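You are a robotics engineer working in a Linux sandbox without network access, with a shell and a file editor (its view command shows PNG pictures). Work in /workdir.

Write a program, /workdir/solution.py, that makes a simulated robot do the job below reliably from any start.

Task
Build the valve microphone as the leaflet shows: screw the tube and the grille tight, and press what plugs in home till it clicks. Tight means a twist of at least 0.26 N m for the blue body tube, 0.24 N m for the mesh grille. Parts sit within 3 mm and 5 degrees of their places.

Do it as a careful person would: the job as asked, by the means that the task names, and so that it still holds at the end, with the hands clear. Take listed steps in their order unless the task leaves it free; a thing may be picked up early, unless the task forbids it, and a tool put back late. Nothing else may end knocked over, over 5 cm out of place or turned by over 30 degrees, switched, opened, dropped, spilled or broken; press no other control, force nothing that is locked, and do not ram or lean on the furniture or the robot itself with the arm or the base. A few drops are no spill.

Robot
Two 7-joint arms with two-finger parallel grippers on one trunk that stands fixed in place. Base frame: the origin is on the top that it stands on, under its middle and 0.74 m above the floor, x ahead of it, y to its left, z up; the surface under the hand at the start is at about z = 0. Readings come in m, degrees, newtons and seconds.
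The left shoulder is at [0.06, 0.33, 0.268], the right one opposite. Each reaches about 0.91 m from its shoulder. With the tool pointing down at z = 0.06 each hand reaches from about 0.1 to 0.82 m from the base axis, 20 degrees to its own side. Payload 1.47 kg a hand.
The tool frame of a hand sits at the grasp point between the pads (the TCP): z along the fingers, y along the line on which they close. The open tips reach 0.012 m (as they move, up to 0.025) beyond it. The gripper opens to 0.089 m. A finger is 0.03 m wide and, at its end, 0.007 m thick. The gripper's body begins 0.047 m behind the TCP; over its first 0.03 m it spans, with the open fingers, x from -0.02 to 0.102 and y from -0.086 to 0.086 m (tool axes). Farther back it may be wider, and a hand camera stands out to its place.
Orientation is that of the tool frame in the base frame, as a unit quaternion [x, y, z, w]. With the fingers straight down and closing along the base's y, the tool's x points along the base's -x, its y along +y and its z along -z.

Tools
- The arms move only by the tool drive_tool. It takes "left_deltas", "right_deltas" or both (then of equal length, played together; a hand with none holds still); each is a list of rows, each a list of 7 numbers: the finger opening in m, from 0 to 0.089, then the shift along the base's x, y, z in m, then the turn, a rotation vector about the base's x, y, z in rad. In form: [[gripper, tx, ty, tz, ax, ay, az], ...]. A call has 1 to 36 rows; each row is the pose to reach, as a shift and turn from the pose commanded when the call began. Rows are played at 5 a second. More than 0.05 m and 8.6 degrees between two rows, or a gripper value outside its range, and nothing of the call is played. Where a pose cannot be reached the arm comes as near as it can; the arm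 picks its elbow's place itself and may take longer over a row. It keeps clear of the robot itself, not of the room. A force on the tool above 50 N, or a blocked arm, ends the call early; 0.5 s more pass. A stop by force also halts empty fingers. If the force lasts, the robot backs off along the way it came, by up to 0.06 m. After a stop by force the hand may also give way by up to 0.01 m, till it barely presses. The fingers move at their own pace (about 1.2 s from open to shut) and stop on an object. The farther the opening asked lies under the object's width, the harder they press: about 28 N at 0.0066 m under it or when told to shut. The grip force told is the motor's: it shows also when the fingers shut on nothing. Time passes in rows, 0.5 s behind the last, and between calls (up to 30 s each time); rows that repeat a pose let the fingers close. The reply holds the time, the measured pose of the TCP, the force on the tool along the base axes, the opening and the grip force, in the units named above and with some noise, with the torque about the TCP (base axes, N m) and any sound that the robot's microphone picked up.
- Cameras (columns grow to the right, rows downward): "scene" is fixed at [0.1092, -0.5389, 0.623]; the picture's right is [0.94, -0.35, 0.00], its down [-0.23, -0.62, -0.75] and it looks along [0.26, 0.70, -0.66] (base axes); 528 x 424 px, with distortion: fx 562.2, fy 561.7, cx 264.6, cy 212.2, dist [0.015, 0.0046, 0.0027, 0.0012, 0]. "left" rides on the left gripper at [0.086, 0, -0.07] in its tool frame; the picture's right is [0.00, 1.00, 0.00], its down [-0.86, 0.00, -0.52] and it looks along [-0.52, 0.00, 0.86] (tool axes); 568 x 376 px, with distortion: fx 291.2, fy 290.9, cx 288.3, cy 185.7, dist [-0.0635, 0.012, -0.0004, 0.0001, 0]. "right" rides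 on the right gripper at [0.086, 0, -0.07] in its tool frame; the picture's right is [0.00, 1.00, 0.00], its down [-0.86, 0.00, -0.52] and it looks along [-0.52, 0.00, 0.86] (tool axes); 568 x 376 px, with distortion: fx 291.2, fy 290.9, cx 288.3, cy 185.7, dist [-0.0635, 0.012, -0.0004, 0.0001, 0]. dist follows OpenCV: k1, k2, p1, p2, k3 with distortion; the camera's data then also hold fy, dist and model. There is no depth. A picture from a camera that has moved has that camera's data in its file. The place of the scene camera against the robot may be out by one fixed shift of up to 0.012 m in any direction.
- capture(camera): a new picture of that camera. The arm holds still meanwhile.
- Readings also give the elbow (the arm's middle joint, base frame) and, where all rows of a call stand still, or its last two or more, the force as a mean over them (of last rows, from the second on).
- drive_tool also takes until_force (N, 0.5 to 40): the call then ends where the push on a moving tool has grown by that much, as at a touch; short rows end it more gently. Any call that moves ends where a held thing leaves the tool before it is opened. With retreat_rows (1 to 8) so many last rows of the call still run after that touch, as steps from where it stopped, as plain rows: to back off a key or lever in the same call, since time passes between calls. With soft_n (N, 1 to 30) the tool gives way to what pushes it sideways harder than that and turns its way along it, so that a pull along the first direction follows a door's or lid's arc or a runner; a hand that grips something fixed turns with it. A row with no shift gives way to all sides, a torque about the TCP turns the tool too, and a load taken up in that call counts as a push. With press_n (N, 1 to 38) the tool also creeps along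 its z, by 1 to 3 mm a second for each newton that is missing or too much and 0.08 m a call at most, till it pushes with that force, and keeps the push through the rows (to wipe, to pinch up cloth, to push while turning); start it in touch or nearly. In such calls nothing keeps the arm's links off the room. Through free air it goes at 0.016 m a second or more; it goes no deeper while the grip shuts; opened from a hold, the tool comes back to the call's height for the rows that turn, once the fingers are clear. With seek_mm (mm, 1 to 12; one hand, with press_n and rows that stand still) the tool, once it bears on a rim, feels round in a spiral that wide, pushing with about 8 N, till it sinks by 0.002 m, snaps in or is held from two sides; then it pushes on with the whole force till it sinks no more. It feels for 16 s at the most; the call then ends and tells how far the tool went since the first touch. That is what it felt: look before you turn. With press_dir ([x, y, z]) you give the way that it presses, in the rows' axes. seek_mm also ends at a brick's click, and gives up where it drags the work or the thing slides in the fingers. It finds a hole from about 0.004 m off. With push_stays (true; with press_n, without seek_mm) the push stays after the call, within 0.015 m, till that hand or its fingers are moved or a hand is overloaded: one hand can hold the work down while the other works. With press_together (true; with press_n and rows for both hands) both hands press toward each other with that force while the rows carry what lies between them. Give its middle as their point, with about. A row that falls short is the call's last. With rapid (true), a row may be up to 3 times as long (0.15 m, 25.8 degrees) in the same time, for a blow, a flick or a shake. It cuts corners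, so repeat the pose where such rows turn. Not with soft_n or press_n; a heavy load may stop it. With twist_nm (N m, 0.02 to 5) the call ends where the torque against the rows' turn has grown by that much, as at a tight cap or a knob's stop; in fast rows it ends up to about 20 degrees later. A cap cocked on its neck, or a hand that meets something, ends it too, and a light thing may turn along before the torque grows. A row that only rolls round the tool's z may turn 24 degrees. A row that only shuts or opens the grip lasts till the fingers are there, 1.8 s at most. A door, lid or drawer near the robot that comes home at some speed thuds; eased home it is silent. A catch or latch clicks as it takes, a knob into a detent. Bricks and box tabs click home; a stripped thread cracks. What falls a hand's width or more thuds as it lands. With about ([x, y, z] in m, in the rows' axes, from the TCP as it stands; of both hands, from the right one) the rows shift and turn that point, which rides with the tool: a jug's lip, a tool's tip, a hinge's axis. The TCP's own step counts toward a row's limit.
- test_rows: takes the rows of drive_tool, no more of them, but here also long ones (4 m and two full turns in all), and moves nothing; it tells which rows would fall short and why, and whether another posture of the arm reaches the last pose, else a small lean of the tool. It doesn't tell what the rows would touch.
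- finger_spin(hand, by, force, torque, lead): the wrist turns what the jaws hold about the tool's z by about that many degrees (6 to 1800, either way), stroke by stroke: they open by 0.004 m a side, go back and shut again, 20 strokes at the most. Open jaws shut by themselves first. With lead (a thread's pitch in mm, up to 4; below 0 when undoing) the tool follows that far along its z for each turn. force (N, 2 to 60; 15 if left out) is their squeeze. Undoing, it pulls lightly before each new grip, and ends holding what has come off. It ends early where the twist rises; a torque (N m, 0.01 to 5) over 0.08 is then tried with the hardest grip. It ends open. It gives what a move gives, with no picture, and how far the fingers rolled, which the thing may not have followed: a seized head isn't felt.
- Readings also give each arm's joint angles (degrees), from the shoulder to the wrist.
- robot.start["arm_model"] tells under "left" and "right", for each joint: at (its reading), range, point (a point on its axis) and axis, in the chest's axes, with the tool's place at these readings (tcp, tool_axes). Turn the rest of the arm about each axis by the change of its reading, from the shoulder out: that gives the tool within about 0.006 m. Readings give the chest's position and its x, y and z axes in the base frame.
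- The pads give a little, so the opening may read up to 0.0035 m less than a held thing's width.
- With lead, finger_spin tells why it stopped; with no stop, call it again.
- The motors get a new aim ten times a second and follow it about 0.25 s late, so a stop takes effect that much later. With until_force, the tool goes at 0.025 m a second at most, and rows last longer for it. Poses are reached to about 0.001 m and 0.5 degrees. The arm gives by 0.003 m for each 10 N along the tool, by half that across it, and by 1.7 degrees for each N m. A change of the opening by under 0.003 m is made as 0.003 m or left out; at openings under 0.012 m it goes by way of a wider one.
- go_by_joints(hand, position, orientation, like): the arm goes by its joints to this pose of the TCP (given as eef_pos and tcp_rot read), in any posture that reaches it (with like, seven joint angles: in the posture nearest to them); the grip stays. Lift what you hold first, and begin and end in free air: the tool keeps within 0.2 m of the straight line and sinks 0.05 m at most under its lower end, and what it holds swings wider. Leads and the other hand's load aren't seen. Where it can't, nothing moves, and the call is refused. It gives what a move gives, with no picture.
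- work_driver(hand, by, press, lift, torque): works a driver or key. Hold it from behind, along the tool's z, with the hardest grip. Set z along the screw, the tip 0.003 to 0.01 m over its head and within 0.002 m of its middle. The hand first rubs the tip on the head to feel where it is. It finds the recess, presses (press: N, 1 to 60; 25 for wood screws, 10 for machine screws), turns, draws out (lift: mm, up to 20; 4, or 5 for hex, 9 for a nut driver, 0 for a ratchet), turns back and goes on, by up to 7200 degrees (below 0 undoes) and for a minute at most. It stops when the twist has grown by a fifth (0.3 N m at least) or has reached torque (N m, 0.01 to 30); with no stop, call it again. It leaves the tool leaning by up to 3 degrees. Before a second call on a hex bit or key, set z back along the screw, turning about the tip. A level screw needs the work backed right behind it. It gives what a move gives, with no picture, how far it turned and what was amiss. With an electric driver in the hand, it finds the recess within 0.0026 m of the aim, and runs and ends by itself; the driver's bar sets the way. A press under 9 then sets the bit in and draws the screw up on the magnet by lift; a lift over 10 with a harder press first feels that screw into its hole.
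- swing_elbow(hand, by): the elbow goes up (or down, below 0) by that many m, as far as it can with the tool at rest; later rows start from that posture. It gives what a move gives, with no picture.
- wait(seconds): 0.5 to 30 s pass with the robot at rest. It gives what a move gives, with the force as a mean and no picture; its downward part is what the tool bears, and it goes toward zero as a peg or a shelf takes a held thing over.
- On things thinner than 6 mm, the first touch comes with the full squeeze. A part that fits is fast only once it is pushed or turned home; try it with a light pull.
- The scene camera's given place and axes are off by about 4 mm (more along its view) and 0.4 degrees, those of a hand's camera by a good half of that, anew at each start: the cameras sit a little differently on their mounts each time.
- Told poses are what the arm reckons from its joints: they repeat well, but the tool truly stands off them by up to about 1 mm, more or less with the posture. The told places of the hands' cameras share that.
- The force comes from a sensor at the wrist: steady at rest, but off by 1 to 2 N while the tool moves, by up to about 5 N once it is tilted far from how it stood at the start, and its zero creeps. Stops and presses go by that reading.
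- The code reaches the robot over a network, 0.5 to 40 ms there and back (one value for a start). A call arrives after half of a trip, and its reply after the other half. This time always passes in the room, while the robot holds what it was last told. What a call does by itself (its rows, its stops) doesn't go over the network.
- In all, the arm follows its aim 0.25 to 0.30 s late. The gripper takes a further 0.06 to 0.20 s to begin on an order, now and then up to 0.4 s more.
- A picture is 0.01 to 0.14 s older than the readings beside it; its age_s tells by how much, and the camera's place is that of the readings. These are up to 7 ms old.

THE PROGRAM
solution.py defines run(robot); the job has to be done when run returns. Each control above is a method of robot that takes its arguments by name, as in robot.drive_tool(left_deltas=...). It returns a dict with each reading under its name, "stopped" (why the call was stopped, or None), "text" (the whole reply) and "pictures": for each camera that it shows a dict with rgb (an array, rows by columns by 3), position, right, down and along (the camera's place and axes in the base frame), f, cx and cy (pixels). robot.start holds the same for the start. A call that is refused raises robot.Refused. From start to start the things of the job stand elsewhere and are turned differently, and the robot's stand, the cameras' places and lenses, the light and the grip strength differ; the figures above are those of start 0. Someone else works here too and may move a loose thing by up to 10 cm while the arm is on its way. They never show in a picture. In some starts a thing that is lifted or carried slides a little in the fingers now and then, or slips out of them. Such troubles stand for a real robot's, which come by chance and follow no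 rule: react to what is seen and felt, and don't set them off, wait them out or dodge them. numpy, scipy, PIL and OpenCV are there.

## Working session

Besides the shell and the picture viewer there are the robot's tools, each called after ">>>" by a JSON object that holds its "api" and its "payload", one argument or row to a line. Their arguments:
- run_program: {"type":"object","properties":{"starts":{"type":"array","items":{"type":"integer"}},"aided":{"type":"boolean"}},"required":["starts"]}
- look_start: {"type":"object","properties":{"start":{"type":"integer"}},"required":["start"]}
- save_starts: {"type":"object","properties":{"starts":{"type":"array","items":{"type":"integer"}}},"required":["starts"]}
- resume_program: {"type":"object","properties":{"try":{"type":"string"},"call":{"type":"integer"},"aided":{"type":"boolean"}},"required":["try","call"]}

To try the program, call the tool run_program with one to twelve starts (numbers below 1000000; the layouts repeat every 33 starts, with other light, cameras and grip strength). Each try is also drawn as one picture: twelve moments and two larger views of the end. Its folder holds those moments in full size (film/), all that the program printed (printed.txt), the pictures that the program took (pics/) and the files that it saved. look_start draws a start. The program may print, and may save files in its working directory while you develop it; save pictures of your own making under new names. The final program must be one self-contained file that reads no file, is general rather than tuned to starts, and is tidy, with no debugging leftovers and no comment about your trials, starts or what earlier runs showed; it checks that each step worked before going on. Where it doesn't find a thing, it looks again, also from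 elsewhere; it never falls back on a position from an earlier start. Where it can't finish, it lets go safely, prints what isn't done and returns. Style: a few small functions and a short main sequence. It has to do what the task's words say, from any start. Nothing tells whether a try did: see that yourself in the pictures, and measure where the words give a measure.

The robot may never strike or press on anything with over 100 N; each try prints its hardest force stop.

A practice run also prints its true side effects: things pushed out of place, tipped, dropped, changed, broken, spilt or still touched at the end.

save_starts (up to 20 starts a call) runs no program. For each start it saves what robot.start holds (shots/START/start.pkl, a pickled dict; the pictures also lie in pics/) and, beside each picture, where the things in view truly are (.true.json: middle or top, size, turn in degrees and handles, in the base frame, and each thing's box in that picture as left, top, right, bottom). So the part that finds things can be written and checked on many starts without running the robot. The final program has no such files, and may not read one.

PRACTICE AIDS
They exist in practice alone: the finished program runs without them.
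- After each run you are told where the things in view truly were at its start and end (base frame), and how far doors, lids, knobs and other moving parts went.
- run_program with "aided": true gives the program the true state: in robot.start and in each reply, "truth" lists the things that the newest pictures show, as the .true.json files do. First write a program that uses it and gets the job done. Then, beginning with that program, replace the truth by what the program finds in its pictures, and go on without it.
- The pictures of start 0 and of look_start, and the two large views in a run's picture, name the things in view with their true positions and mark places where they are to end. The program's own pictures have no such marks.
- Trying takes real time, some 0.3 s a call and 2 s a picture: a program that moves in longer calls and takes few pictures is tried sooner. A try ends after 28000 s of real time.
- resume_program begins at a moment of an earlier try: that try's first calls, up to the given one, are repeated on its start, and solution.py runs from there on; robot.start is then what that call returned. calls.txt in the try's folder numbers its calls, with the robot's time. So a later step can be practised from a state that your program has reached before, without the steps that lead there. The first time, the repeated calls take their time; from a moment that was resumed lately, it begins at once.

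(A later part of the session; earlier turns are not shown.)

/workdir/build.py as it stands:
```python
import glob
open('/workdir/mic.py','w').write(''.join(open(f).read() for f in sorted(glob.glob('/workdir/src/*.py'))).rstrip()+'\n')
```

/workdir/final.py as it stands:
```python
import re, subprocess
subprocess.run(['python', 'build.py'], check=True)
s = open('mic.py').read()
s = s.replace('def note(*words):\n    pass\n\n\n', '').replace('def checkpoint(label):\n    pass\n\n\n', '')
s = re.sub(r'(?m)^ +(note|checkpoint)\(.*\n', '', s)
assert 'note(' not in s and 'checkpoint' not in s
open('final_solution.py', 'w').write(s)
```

```bash
cd /workdir; export OMP_NUM_THREADS=1; python final.py; cp final_solution.py solution.py; python -c "import solution"; sed -n 1,540p solution.py
```

```text
"""Builds the valve microphone of the leaflet."""
from collections import namedtuple
from copy import copy
from functools import cache, partial
from itertools import product

import cv2
import numpy as np
from numpy.linalg import inv, norm
from scipy.ndimage import distance_transform_edt, gaussian_filter
from scipy.spatial import KDTree
from scipy.spatial.transform import Rotation

# ---------------------------------------------------------------- geometry

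MM = 0.001
EYE = np.eye(4)
UP = EYE[2, :3]


def shift(x=0.0, y=0.0, z=0.0):
    T = np.eye(4)
    T[:3, 3] = x, y, z
    return T


def turn(axis, degrees):
    T = np.eye(4)
    T[:3, :3] = cv2.Rodrigues(EYE["xyz".index(axis), :3] * np.radians(degrees))[0]
    return T


def frame(position, z, x):
    """The pose at this position whose z is given and whose x lies as near as can be to x."""
    z = unit(z)
    x = unit(x - z * np.dot(x, z))
    T = shift(*position)
    T[:3, :3] = np.c_[x, np.cross(z, x), z]
    return T


def nudge(T, step):
    """T shifted by step[:3] and turned about its own origin by step[3:], both in the outer axes."""
    out = shift(*(T[:3, 3] + step[:3]))
    out[:3, :3] = cv2.Rodrigues(np.array(step[3:], float))[0] @ T[:3, :3]
    return out


def about(pivot, step):
    """The motion that makes this step in the pivot's own axes."""
    return pivot @ nudge(EYE, step) @ inv(pivot)


def step_between(A, B):
    """The step with which nudge takes A to B."""
    return np.r_[B[:3, 3] - A[:3, 3], Rotation.from_matrix(B[:3, :3] @ A[:3, :3].T).as_rotvec()]


def apply(T, points):
    return points @ np.swapaxes(T[..., :3, :3], -1, -2) + T[..., None, :3, 3]


def unit(v):
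    return np.asarray(v) / (norm(v, axis=-1, keepdims=True) + 1e-12)


Shape = namedtuple("Shape", "paint pose half bore round taper rims")


def rod(paint, diameter, z0, z1, bore=0, top=None, at=(0, 0), axes=EYE, rims=(-1, 1)):
    """A cylinder, tube or cone along z, in mm."""
    top = diameter if top is None else top
    r = (diameter + top) / 4
    return Shape(paint, axes @ shift(*np.r_[at, (z0 + z1) / 2] * MM), np.array([r, r, (z1 - z0) / 2]) * MM,
                 np.array([bore, bore]) * MM / 2, True, (top - diameter) / 2 / (z1 - z0), rims)


def bar(paint, wx, wy, z0, z1, bore=(0, 0), at=(0, 0), axes=EYE, rims=(-1, 1)):
    """A box or a rectangular tube along z, in mm."""
    return Shape(paint, axes @ shift(*np.r_[at, (z0 + z1) / 2] * MM), np.array([wx, wy, z1 - z0]) * MM / 2,
                 np.array(bore) * MM / 2, False, 0.0, rims)


def placed(shapes, T):
    return [s._replace(pose=T @ s.pose) for s in shapes]


class Solid:
    """A union of shapes that tells distances and what it hides."""

    def __init__(self, shapes):
        back = np.array([inv(s.pose) for s in shapes], np.float32)
        self.axes = back[:, :3, :3].transpose(1, 0, 2).reshape(-1, 3)
        self.origin = back[:, :3, 3].T.reshape(-1, 1)
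        self.half = np.array([s.half for s in shapes], np.float32).T[..., None]
        self.bore = np.array([s.bore if s.bore[0] else (-1, -1) for s in shapes], np.float32).T[..., None]
        self.round = np.array([[s.round] for s in shapes])
        self.taper = np.array([[s.taper] for s in shapes], np.float32)

    def distance(self, points):
        """Signed distance of each point (any leading shape) to the nearest shape."""
        flat = points.reshape(-1, 3).astype(np.float32)
        out = np.concatenate([self._distance(flat[i:i + 4000]) for i in range(0, max(len(flat), 1), 4000)])
        return out.reshape(points.shape[:-1])

    def _distance(self, points):
        x, y, z = (self.axes @ points.T + self.origin).reshape(3, len(self.round), -1)
        radius = np.sqrt(x * x + y * y)
        x = np.where(self.round, radius, np.abs(x))
        y = np.where(self.round, 0, np.abs(y))
        dx, dy, dz = x - self.half[0] - self.taper * z, y - self.half[1], np.abs(z) - self.half[2]
        dx = np.maximum(dx, np.minimum(self.bore[0] - x, self.bore[1] - y))
        outside = np.sqrt(np.maximum(dx, 0) ** 2 + np.maximum(dy, 0) ** 2 + np.maximum(dz, 0) ** 2)
        return (outside + np.minimum(np.maximum(np.maximum(dx, dy), dz), 0)).min(0)

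    def hides(self, points, eye):
        """Which points can't be seen from the eye."""
        ray, length = unit(eye - points), norm(eye - points, axis=1)
        travel, hidden = np.full(len(points), 0.0004), np.zeros(len(points), bool)
        live = np.arange(len(points))
        while len(live):
            d = self.distance(points[live] + ray[live] * travel[live, None])
            hidden[live] = d < -0.0001
            travel[live] += np.maximum(d, 0) + 0.0004 + 0.03 * np.minimum(travel, length - travel)[live]
            live = live[~hidden[live] & (travel[live] < length[live] - 0.015)]
        return hidden


def loop(half, is_round, spacing):
    """Points round a circle or a rectangle in the plane z = 0, and their outward normals."""
    if is_round:
        a = np.linspace(0, 2 * np.pi, max(12, int(2 * np.pi * half[0] / spacing)), endpoint=False)
        normals = np.c_[np.cos(a), np.sin(a), 0 * a]
        return normals * half[0], normals
    points, normals = [], []
    for k, sign in product((0, 1), (-1, 1)):
        along = spread(half[1 - k], spacing)[:, None] * EYE[1 - k, :3]
        points.append(along + sign * half[k] * EYE[k, :3])
        normals.append(np.tile(sign * EYE[k, :3], (len(along), 1)))
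    return np.concatenate(points), np.concatenate(normals)


def spread(half, spacing):
    n = max(1, round(2 * half / spacing))
    return (np.arange(n) + 0.5) * 2 * half / n - half


def outline(shape, eye, spacing):
    """Points on a shape's edges and silhouette, with the edge's direction and the way into the shape."""
    up, half, lines = EYE[2, :3], shape.half, []
    for end in shape.rims:
        walls = [(half[:2] + shape.taper * end * half[2], 1)] + [(shape.bore, -1)] * bool(shape.bore[0])
        for size, side in walls:
            points, normals = loop(size, shape.round, spacing * max(1, half[:2].max() / 0.03))
            lines.append((points + end * half[2] * up, np.cross(up, normals), -side * normals - end * up))
    z = spread(half[2], spacing * max(1, half.max() / 0.03))[:, None]
    if shape.round:
        e = apply(inv(shape.pose), eye[None])[0]
        cosine = (half[0] + shape.taper * e[2]) / (np.hypot(e[0], e[1]) + 1e-9)
        angles = np.arctan2(e[1], e[0]) + np.array([-1, 1]) * np.arccos(cosine) if abs(cosine) < 1 else []
        corners = [half[0] * np.array([np.cos(a), np.sin(a), 0]) for a in angles]
    else:
        corners = [np.array([i * half[0], j * half[1], 0]) for i, j in product((-1, 1), repeat=2)]
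    for corner in corners:
        way, one = up + shape.taper * unit(corner), np.ones_like(z)
        lines.append((corner + z * way, one * way, -one * unit(corner)))
    if not lines:
        return np.zeros((3, 0, 3))
    points, way, inward = (np.concatenate(x) for x in zip(*lines))
    return np.array([apply(shape.pose, points), way @ shape.pose[:3, :3].T, inward @ shape.pose[:3, :3].T])


def sparse(points, radius):
    """So few of the points that each of the others is within this radius of one."""
    kept, gaps = [], np.full(len(points), np.inf)
    while gaps.max() > radius:
        kept.append(points[gaps.argmax()])
        gaps = np.minimum(gaps, norm(points - kept[-1], axis=1))
    return np.array(kept)


def skin(shape, spacing):
    """Points spread evenly over a shape's outer surface."""
    half, patches = shape.half, []
    for z in spread(half[2], spacing):
        patches.append(loop(half[:2] + shape.taper * z, shape.round, spacing)[0] + [0, 0, z])
    for end in (-1, 1):
        size = half[:2] + shape.taper * end * half[2]
        grid = np.array(list(product(spread(size[0], spacing), spread(size[1], spacing), [end * half[2]])))
        r = norm(grid[:, :2], axis=1)
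        on = (r < size[0]) & (r >= shape.bore[0]) if shape.round else (np.abs(grid[:, :2]) >= shape.bore).any(1)
        patches.append(grid[on])
    return apply(shape.pose, np.concatenate(patches))




# ---------------------------------------------------------------- colours

WOOD = [0.26, 0.39, 4.8]
# Each paint is a mixture of tones: share, mean colour and its spread, all in hundredths.
PAINTS = {
    "wood": [[53, 27, 38, 477, 2, 3, 25], [41, 23, 32, 500, 2, 3, 19], [6, 32, 45, 430, 3, 3, 32]],
    "beige": [[91, 18, 35, 502, 2, 2, 19], [9, 21, 38, 457, 2, 2, 24]],
    "purple": [[97, 19, -20, 468, 2, 2, 20], [3, 22, -17, 424, 3, 3, 33]],
    "slate": [[88, 6, 5, 428, 4, 5, 36], [12, 18, 22, 397, 6, 8, 51]],
    "steel": [[64, 13, 14, 428, 6, 8, 46], [26, 6, 9, 503, 5, 6, 38], [9, 24, 28, 399, 6, 8, 52]],
    "red": [[69, 84, 29, 415, 22, 9, 47], [31, 47, 13, 476, 22, 6, 31]],
    "black": [[56, 10, 7, 412, 5, 8, 47], [44, 19, 5, 357, 6, 18, 43]],
    "white": [[66, 6, 11, 523, 4, 6, 29], [34, 15, 25, 444, 6, 8, 34]],
    "brass": [[49, 10, 27, 497, 5, 10, 36], [42, 23, 52, 457, 7, 18, 45], [9, 38, 72, 419, 7, 31, 31]],
    "copper": [[41, 56, 64, 449, 6, 7, 29], [40, 66, 80, 422, 5, 9, 24], [19, 41, 50, 465, 6, 7, 43]],
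    "gold": [[51, 36, 87, 434, 8, 23, 36], [49, 23, 62, 490, 7, 15, 27]],
    "glass": [[63, 18, 26, 454, 4, 6, 33], [37, 10, 13, 462, 5, 6, 28]],
    "core": [[71, 13, 12, 436, 5, 7, 32], [29, 22, 29, 414, 4, 7, 33]],
    "void": [[100, 3, 3, 290, 9, 10, 35]],
    "green": [[45, -86, 60, 426, 16, 6, 26], [28, -43, 43, 449, 14, 10, 29], [27, -7, 39, 487, 12, 24, 38]],
    "rubber": [[83, 58, 52, 464, 9, 8, 29], [17, 79, 82, 403, 8, 13, 38]],
    "blue": [[56, -45, -19, 441, 10, 5, 26], [31, -10, -8, 428, 11, 10, 40], [13, 13, 18, 407, 7, 10, 41]],
    "ivory": [[62, 9, 14, 511, 5, 8, 31], [38, 18, 5, 432, 5, 12, 36]],
    "foil": [[43, 28, 96, 461, 5, 13, 35], [42, 7, 55, 527, 7, 20, 19], [16, 29, 30, 422, 10, 18, 40]],
    "mesh": [[55, 11, 12, 440, 6, 8, 50], [45, 22, 29, 424, 6, 9, 50]],
}
PAINTS["mirror"] = PAINTS["steel"]  # upright, it shows the table's colour


# ---------------------------------------------------------------- the things

FACING = turn("y", 90)

SHAPES = {
    "base": [rod("slate", 150, 0, 11.8), rod("steel", 40, 12, 20, top=24, rims=()), rod("black", 20, 20, 32, rims=()),
             rod("steel", 30, 32, 46, top=50, rims=()), rod("steel", 53, 46, 62, rims=(1,)),
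             rod("steel", 44.7, 62, 77.6, rims=(-1,)), rod("red", 11.2, 77.6, 84, 6.3, at=(-9.85, 9.1)),
             rod("black", 13.4, 77.6, 84, 8.7, at=(-11.3, -7.6)), rod("white", 15.5, 77.6, 84, 10.3, at=(12.65, 0)),
             bar("brass", 7.4, 35.8, 77.6, 84, (2.4, 30.6)), bar("steel", 15, 20.9, 11.8, 35.3, (8.2, 14.1), at=(56.6, 0))],
    "beige board": [bar("beige", 210, 210, 0, 9), bar("wood", 16, 40, 9, 21, at=(50, -60))]
    + [rod("wood", bore + 11, 9, 15, bore, at=(-60, y)) for bore, y in ((10.4, 60), (6.4, -7), (8.4, -67))],
    "purple board": [bar("wood", 210, 250, 0, 8.5), bar("purple", 198, 238, 8, 9, rims=(1,)),
                     bar("wood", 14.6, 20.8, 9, 33, (8.4, 14.4), at=(60, 8)), rod("wood", 4.8, 9, 16, at=(-60, -5))],
    "tube": [rod("blue", 51.8, 0, 80, 45.4), rod("steel", 46.4, 80, 96, 38.8)],
    "pop screen": [bar("black", 14.6, 20.6, 0, 24, (8.4, 14.4)), rod("black", 81, -3.5, 3.5, axes=shift(z=0.0645) @ FACING)],
    "post": [bar("mirror", 7.8, 13.9, 0, 125)],
    "grille": [rod("steel", 54.2, 0, 13.5, 46.9), rod("void", 46.9, 13, 13.5, rims=()), rod("mesh", 53, 13.5, 46, rims=()), rod("mesh", 53, 46, 55, top=50, rims=()),
               rod("mesh", 50, 55, 62, top=38.6, rims=()), rod("mesh", 38.6, 62, 66, top=14, rims=())],
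    "circuit board": [bar("green", 1.6, 30, 0, 76), bar("white", 11.6, 22, 74.6, 88.6), rod("gold", 4.8, 88.6, 96)],
    "rubber ring": [rod("rubber", 55, 0, 6.5, 46)],
    "brass ring": [rod("brass", 56.4, 0, 6.4, 47.2)],
    "capsule": [rod("black", 11.8, 0, 10), rod("ivory", 32, -6, 6, axes=shift(z=0.025) @ FACING),
                rod("foil", 24.7, -6.1, 6.1, axes=shift(z=0.025) @ FACING)],
    "capacitor": [rod("gold", 6, 0, 6.6), rod("red", 10.5, 6.6, 42.6)],
    "transformer": [rod("gold", 8, 0, 6.5), rod("copper", 13.9, 6.5, 28.5)],
    "valve": [rod("gold", 10, 0, 6.5), rod("white", 16, 6.5, 15.5), rod("core", 10, 15.5, 42, rims=()),
              rod("steel", 13.4, 42, 47, rims=()), rod("steel", 13.4, 47, 52, top=6, rims=()),
              rod("glass", 16, 15.5, 47, rims=()), rod("glass", 16, 47, 54, top=7, rims=())],
}

DISCS = ("capsule", "pop screen")
HOLDERS = {"valve": ("beige board", -60, 60), "capacitor": ("beige board", -60, -7), "transformer": ("beige board", -60, -67),
           "circuit board": ("beige board", 50, -60), "capsule": ("purple board", -60, -5), "post": ("purple board", 60, 8),
           "pop screen": ("purple board", 60, -75)}


def finger_tip(opening):
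    """How far beyond the TCP the finger tips stand; they swing on links of 55 mm."""
    return np.sqrt(0.055 ** 2 - (opening / 2 - 0.009) ** 2) - 0.030


def fingers(opening, rounding=1.7):
    """The two finger tips, as short as their rounded corners make them look, then the thicker parts behind them."""
    w, tip = opening / 2 / MM, finger_tip(opening) / MM
    slabs = ((29.4, 0.1, 7.6, 40, rounding), (33, 3, 13, 40, 14), (34, 3, 37, 70, 36))
    return [bar("black", wide, outer - inner, tip - back, tip - front, at=(0, side * (w + (inner + outer) / 2)), rims=(1,))
            for wide, inner, outer, back, front in slabs for side in (-1, 1)]


def gripper(opening):
    w, tip = opening / 2 / MM, finger_tip(opening) / MM
    return fingers(opening, 0) + [bar("black", 40, 2 * w + 96, tip - 85, tip - 72), bar("black", 42, 104, -70, -47),
                               bar("black", 76, 104, -150, -70), bar("black", 26, 36, -120, -80, at=(-46, 0)),
                               bar("black", 26, 44, -96, -66, at=(91, 0)), bar("black", 60, 30, -128, -88, at=(62, 0))]


CAMERA = frame([0.0857, 0, -0.0711], [-0.517, 0, 0.856], [0, 1, 0])


# ---------------------------------------------------------------- seeing

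SWELL = 0.3  # pixels by which all of a thing's edges may seem to lie farther out or in


def colours(rgb):
    """Redness, yellowness and lightness of each pixel, all as logarithms."""
    return np.log(rgb + np.float32(8)) @ np.float32([[1, 0, 1 / 3], [-1, 1, 1 / 3], [0, -1, 1 / 3]])


def colour_cast(picture):
    """The camera's cast in this light, as a factor for each channel, judged by the table's wood."""
    seen = colours(picture["rgb"]).reshape(-1, 3)
    wood = seen[(np.abs(seen - WOOD) < [0.14, 0.18, 0.7]).all(1)]
    red, yellow, _ = np.median(np.r_[wood, [WOOD] * 500], axis=0) - WOOD
    return np.exp([red, 0, -yellow])


class View:
    """A hand camera's picture, with the place that it was taken from."""

    def __init__(self, picture, pose, fingers, cast):
        self.pose, self.fingers = pose, fingers
        self.focal = np.array([picture["f"], picture["fy"]])
        self.centre = np.array([picture["cx"], picture["cy"]])
        self.dist = picture["dist"]
        self.rgb = cv2.GaussianBlur(picture["rgb"].astype(np.float32), (0, 0), 0.6) / np.float32(cast)
        self.size = np.array(self.rgb.shape[1::-1])
        self.colours = colours(self.rgb)
        self.grounds = {paint: self._density(paint) for paint in ("wood", "beige", "purple")}
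        self.strange, self.table = 0.01 + 0.1 * self._density("steel"), self._table_density()
        self.blind = self.covered(fingers)
        self.maps, self.fresh = {}, np.ones(self.blind.shape, np.float32)

    def pixels(self, points):
        """Pixels of points given in the camera's axes."""
        depth = np.maximum(points[..., 2], 0.001)
        x, y = np.clip(points[..., 0] / depth, -1.5, 1.5), np.clip(points[..., 1] / depth, -1.5, 1.5)
        r2 = x * x + y * y
        k1, k2, p1, p2, _ = self.dist
        scale = 1 + r2 * (k1 + k2 * r2) + 2 * (p2 * x + p1 * y)
        (fx, fy), (cx, cy) = self.focal.tolist(), self.centre.tolist()
        return np.stack([cx + fx * (x * scale + p2 * r2), cy + fy * (y * scale + p1 * r2)], axis=-1)

    def project(self, points):
        return self.pixels(apply(inv(self.pose).astype(points.dtype), points))

    def indices(self, points):
        """The rows and columns at which these points show; those outside fall on the border."""
        return tuple(np.moveaxis(np.clip(self.project(points) + 0.5, 0, self.size - 1).astype(int), -1, 0)[::-1])

    def shows(self, pixels, margin=2):
        return ((pixels > margin) & (pixels < self.size - 1 - margin)).all(-1)

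    def covered(self, shapes):
        """The pixels that these shapes cover, and the picture's border."""
        mask = np.ones(self.size[::-1], np.uint8)
        mask[1:-1, 1:-1] = 0
        for shape in shapes:
            points = apply(inv(self.pose), skin(shape, shape.half.max() / 5))
            if (points[:, 2] > 0.02).sum() > 2:
                hull = cv2.convexHull(np.int32(np.rint(self.pixels(points[points[:, 2] > 0.02]))))
                cv2.polylines(cv2.fillConvexPoly(mask, hull, 1), [hull], True, 1, 4)
        return mask > 0

    def without(self, shapes):
        """The same view, blind where these shapes stand."""
        view = copy(self)
        view.blind = self.blind | self.covered(shapes)
        return view

    def beside(self, shapes, T, screen):
        """The same view, with no heed to the edges of these shapes."""
        sight, view, lines = Sight(self, shapes, inv(self.pose) @ T, self.fingers + screen, 1), copy(self), np.zeros(self.blind.shape, np.uint8)
        along = 3 * sight.normal[:, ::-1] * [1, -1]
        cv2.polylines(lines, np.int32(np.rint(np.stack([sight.at - along, sight.at + along], axis=1))), False, 1)
        view.fresh = np.float32(distance_transform_edt(1 - lines) / 3).clip(0.2, 1) ** 2
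        return view

    def _density(self, paint):
        total = 0
        for share, *tone in np.float32(PAINTS[paint]) / 100:
            mean, sd = np.reshape(tone, (2, 3))
            total = total + share / sd.prod() / 16 * np.exp(-0.5 * np.square((self.colours - mean) / sd) @ np.ones(3, np.float32))
        return total

    def _table_density(self):
        """How common each pixel's tone is on the table as this picture shows it, with its shadows and its sheen."""
        sizes = np.array([0.015, 0.02, 0.15])
        bins = np.clip((self.colours - WOOD) / sizes + 12, 0, 23).astype(int)
        smooth = cv2.blur(self.colours, (7, 7))
        table = (np.abs(smooth - WOOD) < [0.11, 0.15, 1.2]).all(2) & (np.abs(smooth - self.colours)[..., 2] < 0.08)
        counts = gaussian_filter(np.histogramdd(bins[table], [np.arange(25)] * 3)[0], 1)
        return np.float32(counts / (table.sum() + 5000) / sizes.prod())[tuple(np.moveaxis(bins, 2, 0))]

    def _weave(self):
        """From 0 to 1: how finely each spot is patterned both ways."""
        grain = cv2.medianBlur(np.sqrt(cv2.cornerMinEigenVal(np.log(self.rgb.mean(2) + 40), 5).clip(0)), 5)
        return 1 / (1 + ((0.015 + 1.3 * np.median(grain)) / (grain + 1e-6)) ** 4)

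    def likeness(self, paint):
        """For each pixel, from 0 to 1, how much more it looks like this paint than like the table or a board."""
        if paint not in self.maps:
            density = self._density(paint)
            ground = sum(d for p, d in self.grounds.items() if p != paint) + self.table * (paint not in self.grounds)
            self.maps[paint] = density / (density + self.strange + ground)
            if paint == "mesh":
                self.maps[paint] = self._weave() * (0.6 + 0.4 * cv2.blur(self.maps[paint], (5, 5)))
        return self.maps[paint]


def sample(image, pixels):
    flat = pixels.reshape(-1, pixels.shape[-2], 2).astype(np.float32)
    values = cv2.remap(image, flat, None, cv2.INTER_LINEAR, borderMode=cv2.BORDER_REPLICATE)
    return values.reshape(pixels.shape[:-1] + image.shape[2:])


class Sight:
    """The edges that some shapes should show in one view, and the picture's contrast across them."""

    def __init__(self, view, shapes, to_camera, screen, reach):
        eye = inv(to_camera)[:3, 3]
        lines = [outline(s, eye, 4 * norm(s.pose[:3, 3] - eye) / view.focal[0]) for s in shapes]
        owner = np.repeat(np.arange(len(shapes)), [line.shape[1] for line in lines])
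        points, way, inward = np.concatenate(lines, axis=1)
        at, ahead, inside = (view.pixels(apply(to_camera, points + 1e-4 * d)) for d in (0, way, inward))
        stretch = norm(ahead - at, axis=1) * norm(points - eye, axis=1) / (1e-4 * view.focal[0])
        keep = view.shows(at, 3) & (np.diff(np.cumsum(np.minimum(stretch / 0.5, 1)) // 1, prepend=0) > 0)  # fewer on edges seen end on
        opaque = [s for s in shapes + placed(screen, inv(to_camera) @ inv(view.pose)) if s.paint != "glass"]
        keep[keep] = ~Solid(opaque).hides(points[keep], eye)
        along = unit(ahead - at)[keep]
        normal = along @ [[0, 1], [-1, 0]]
        self.view, self.points, self.at, self.owner = view, points[keep], at[keep], owner[keep]
        self.normal = normal * np.where((normal * (inside - at)[keep]).sum(1) > 0, -1, 1)[:, None]
        self.offsets = np.arange(-reach, reach + 0.1, 0.5)
        self.contrast = np.zeros((0, len(self.offsets)))
        if keep.any():
            self.contrast = self._contrast([s.paint for s in shapes], along)

    def _contrast(self, paints, along):
        offsets = np.arange(self.offsets[0] - 4, self.offsets[-1] + 4.1, 0.5)
        line = self.at[:, None] + offsets[:, None] * self.normal[:, None]
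        strip = line + np.array([-1.2, 0, 1.2])[:, None, None, None] * along[:, None]
        rgb = sample(self.view.rgb, strip).mean(0)[:, 6:-6]
        change, level = rgb[:, 4:] - rgb[:, :-4], (rgb[:, 4:] + rgb[:, :-4]) / 2 + 10
        shading = unit(level) * (change * unit(level)).sum(2, keepdims=True)
        contrast = norm(2.5 * (change - shading) + shading, axis=2) / (cv2.blur(norm(level, axis=2), (9, 1)) + 30)
        for k in np.unique(self.owner):
            like = cv2.blur(sample(self.view.likeness(paints[k]), strip[:, self.owner == k]).mean(0), (5, 1))
            within, beyond = 0.3 + 0.7 * like[:, 4:-12], 1 - 0.7 * like[:, 14:-2]
            contrast[self.owner == k] *= 1.5 if paints[k] == "mirror" else within * beyond / beyond.max(1, keepdims=True)
        return contrast * sample(self.view.fresh, line[:, 8:-8])

    def slide(self, to_camera):
        """How many pixels each edge point has moved outward if the shapes stand at this pose."""
        return ((self.view.pixels(apply(to_camera, self.points)) - self.at) * self.normal).sum(1)


def align(targets, doubt, reaches=(8, 3, 2), ties=None):
    """Fits unknowns of the given standard deviations so that edges lie where the pictures show them.

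    Each target is (view, shapes, a function from the unknowns to the shapes' pose in the camera, other shapes
    in the way); ties(unknowns) should come near zero too. Returns the unknowns and each target's share of edges found."""
    doubt = np.asarray(doubt, float)
    x, identity = np.zeros(len(doubt)), np.eye(len(doubt))
    for reach in reaches:
        sights = [Sight(view, shapes, pose(x * doubt), screen, reach + 1) for view, shapes, pose, screen in targets]
        contrast = np.concatenate([s.contrast for s in sights])
        if len(contrast) < 6:
            return x * doubt, np.zeros(len(targets))
        owner = np.repeat(np.eye(len(targets)), [len(s.at) for s in sights], axis=0)
        J = np.concatenate([np.array([s.slide(t[2]((x + 0.01 * e) * doubt)) for e in identity]).T / 0.01
                            for s, t in zip(sights, targets)])
        step = np.r_[best_overlap(J, contrast, x, reach) if reach > 3 else 0 * x, np.zeros(len(targets))]
        J = np.c_[J, SWELL * owner]
        slack, K = np.zeros(1), np.zeros((1, len(step)))
        if ties and reach <= 3:
            slack = ties(x * doubt)
            K = np.array([(ties((x + 0.05 * e) * doubt) - slack) / 0.05 for e in identity] + [0 * slack] * len(targets)).T
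        for blur in (1.5, 1.0, 0.7, 0.7):
            offset, strength = nearest_edges(contrast, sights[0].offsets, J @ step, blur)
            weight, hold = strength / (1 + ((offset - J @ step) / blur) ** 2) ** 2, 1 / (1 + ((slack + K @ step) / 4) ** 2)
            step = np.linalg.solve(J.T * weight @ J + K.T * hold @ K + np.eye(len(step)),
                                   J.T @ (weight * offset) - K.T @ (hold * slack) - np.r_[x, np.zeros(len(targets))])
        x = x + step[:len(x)]
    return x * doubt, (strength * np.exp(-(offset - J @ step) ** 2 / 1.5)) @ owner / (owner.sum(0) + 6 / len(targets))


def best_overlap(J, contrast, x, reach):
    """A random search for the step that lays the most edge points on contrast."""
    random = np.random.default_rng(0)
    rows = random.permutation(len(J))[:400]
    table = cv2.GaussianBlur(contrast[rows] / (contrast[rows] + 0.15), (7, 1), 1.5)
    table[:, [0, -1]] = np.median(table, axis=1, keepdims=True)
    J, middle = J[rows], table.shape[1] // 2
    gains, ways = np.linalg.eigh(J.T @ J / len(J))
    scale = ways * np.minimum(1.2, 0.4 * reach / np.sqrt(np.abs(gains) + 1e-9))
    steps = np.zeros((1, len(x)))
    for width, keep in ((1, 40), (0.4, 20), (0.2, 8), (0.1, 1)):
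        parents = steps[random.integers(len(steps), size=1000)]
        steps = np.r_[steps, parents + width * random.normal(size=parents.shape) @ scale.T]
        columns = np.clip(np.rint(2 * steps @ J.T).astype(int) + middle, 0, 2 * middle)
        merit = table[np.arange(len(J)), columns].mean(1) - 0.002 * ((x + steps) ** 2).sum(1)
        steps = steps[np.argsort(-merit)[:keep]]
    return steps[0]


def nearest_edges(contrast, offsets, expected, blur):
    """For each edge point the offset of the best peak of contrast near the expected one, and its strength."""
    left, middle, right = contrast[:, :-2], contrast[:, 1:-1], contrast[:, 2:]
    peaks = offsets[1:-1] + 0.25 * np.clip((left - right) / np.minimum(left - 2 * middle + right, -1e-9), -1, 1)
    strength = np.where((middle >= left) & (middle > right), middle ** 2 / (middle ** 2 + 0.1 ** 2), 0)
    best = (strength * np.exp(-0.5 * ((peaks - expected[:, None]) / (1.5 * blur)) ** 2)).argmax(1)
    rows = np.arange(len(best))
    return peaks[rows, best], strength[rows, best]


def fit(shapes, T, views, doubt, others=(), reaches=(8, 3, 2), ties=None, pivot=None):
    """The pose near T at which the shapes match the views, and the share of their edges found.

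    The doubt holds three shifts in mm and three turns in degrees, about the shapes' middle or the pivot."""
    pivot = shift(*middle_of(shapes)) if pivot is None else pivot
    targets = [(v, shapes, lambda x, back=inv(v.pose): back @ T @ about(pivot, x), v.fingers + list(others)) for v in views]
    x, found = align(targets, spans(doubt), reaches, ties and (lambda x: ties(T @ about(pivot, x))))
    return T @ about(pivot, x), found @ found / (found.sum() + 1e-9)


def refit(shapes, T, views, doubt, others=(), pivot=None):
    """Like fit, for a thing that may also have moved much farther in the ways that it is most in doubt."""
    near = fit(shapes, T, views, doubt, others, pivot=pivot)
    far = fit(shapes, T, views, [4 * d if d > 1 else d for d in doubt], others, (26, 12, 6, 3, 2), pivot=pivot)
    return far if far[1] > 1.3 * near[1] + 0.03 else near


def spans(*doubts):
    return np.concatenate([np.r_[np.array(d[:3]) * MM, np.radians(d[3:])] for d in doubts]) + 1e-7


def middle_of(shapes):
    return np.average([s.pose[:3, 3] for s in shapes], axis=0, weights=[s.half.prod() for s in shapes])




# ---------------------------------------------------------------- finding things

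RANDOM = np.random.default_rng(0)
SURE, STILL = 0.33, 0.2  # the least merit of a thing that counts as found, and as still being where it was
TABLE = np.array([[0.10, -0.66], [0.56, 0.72]])
BOARDS = ("beige board", "purple board")
FLAT = BOARDS + ("base",)


@cache
```

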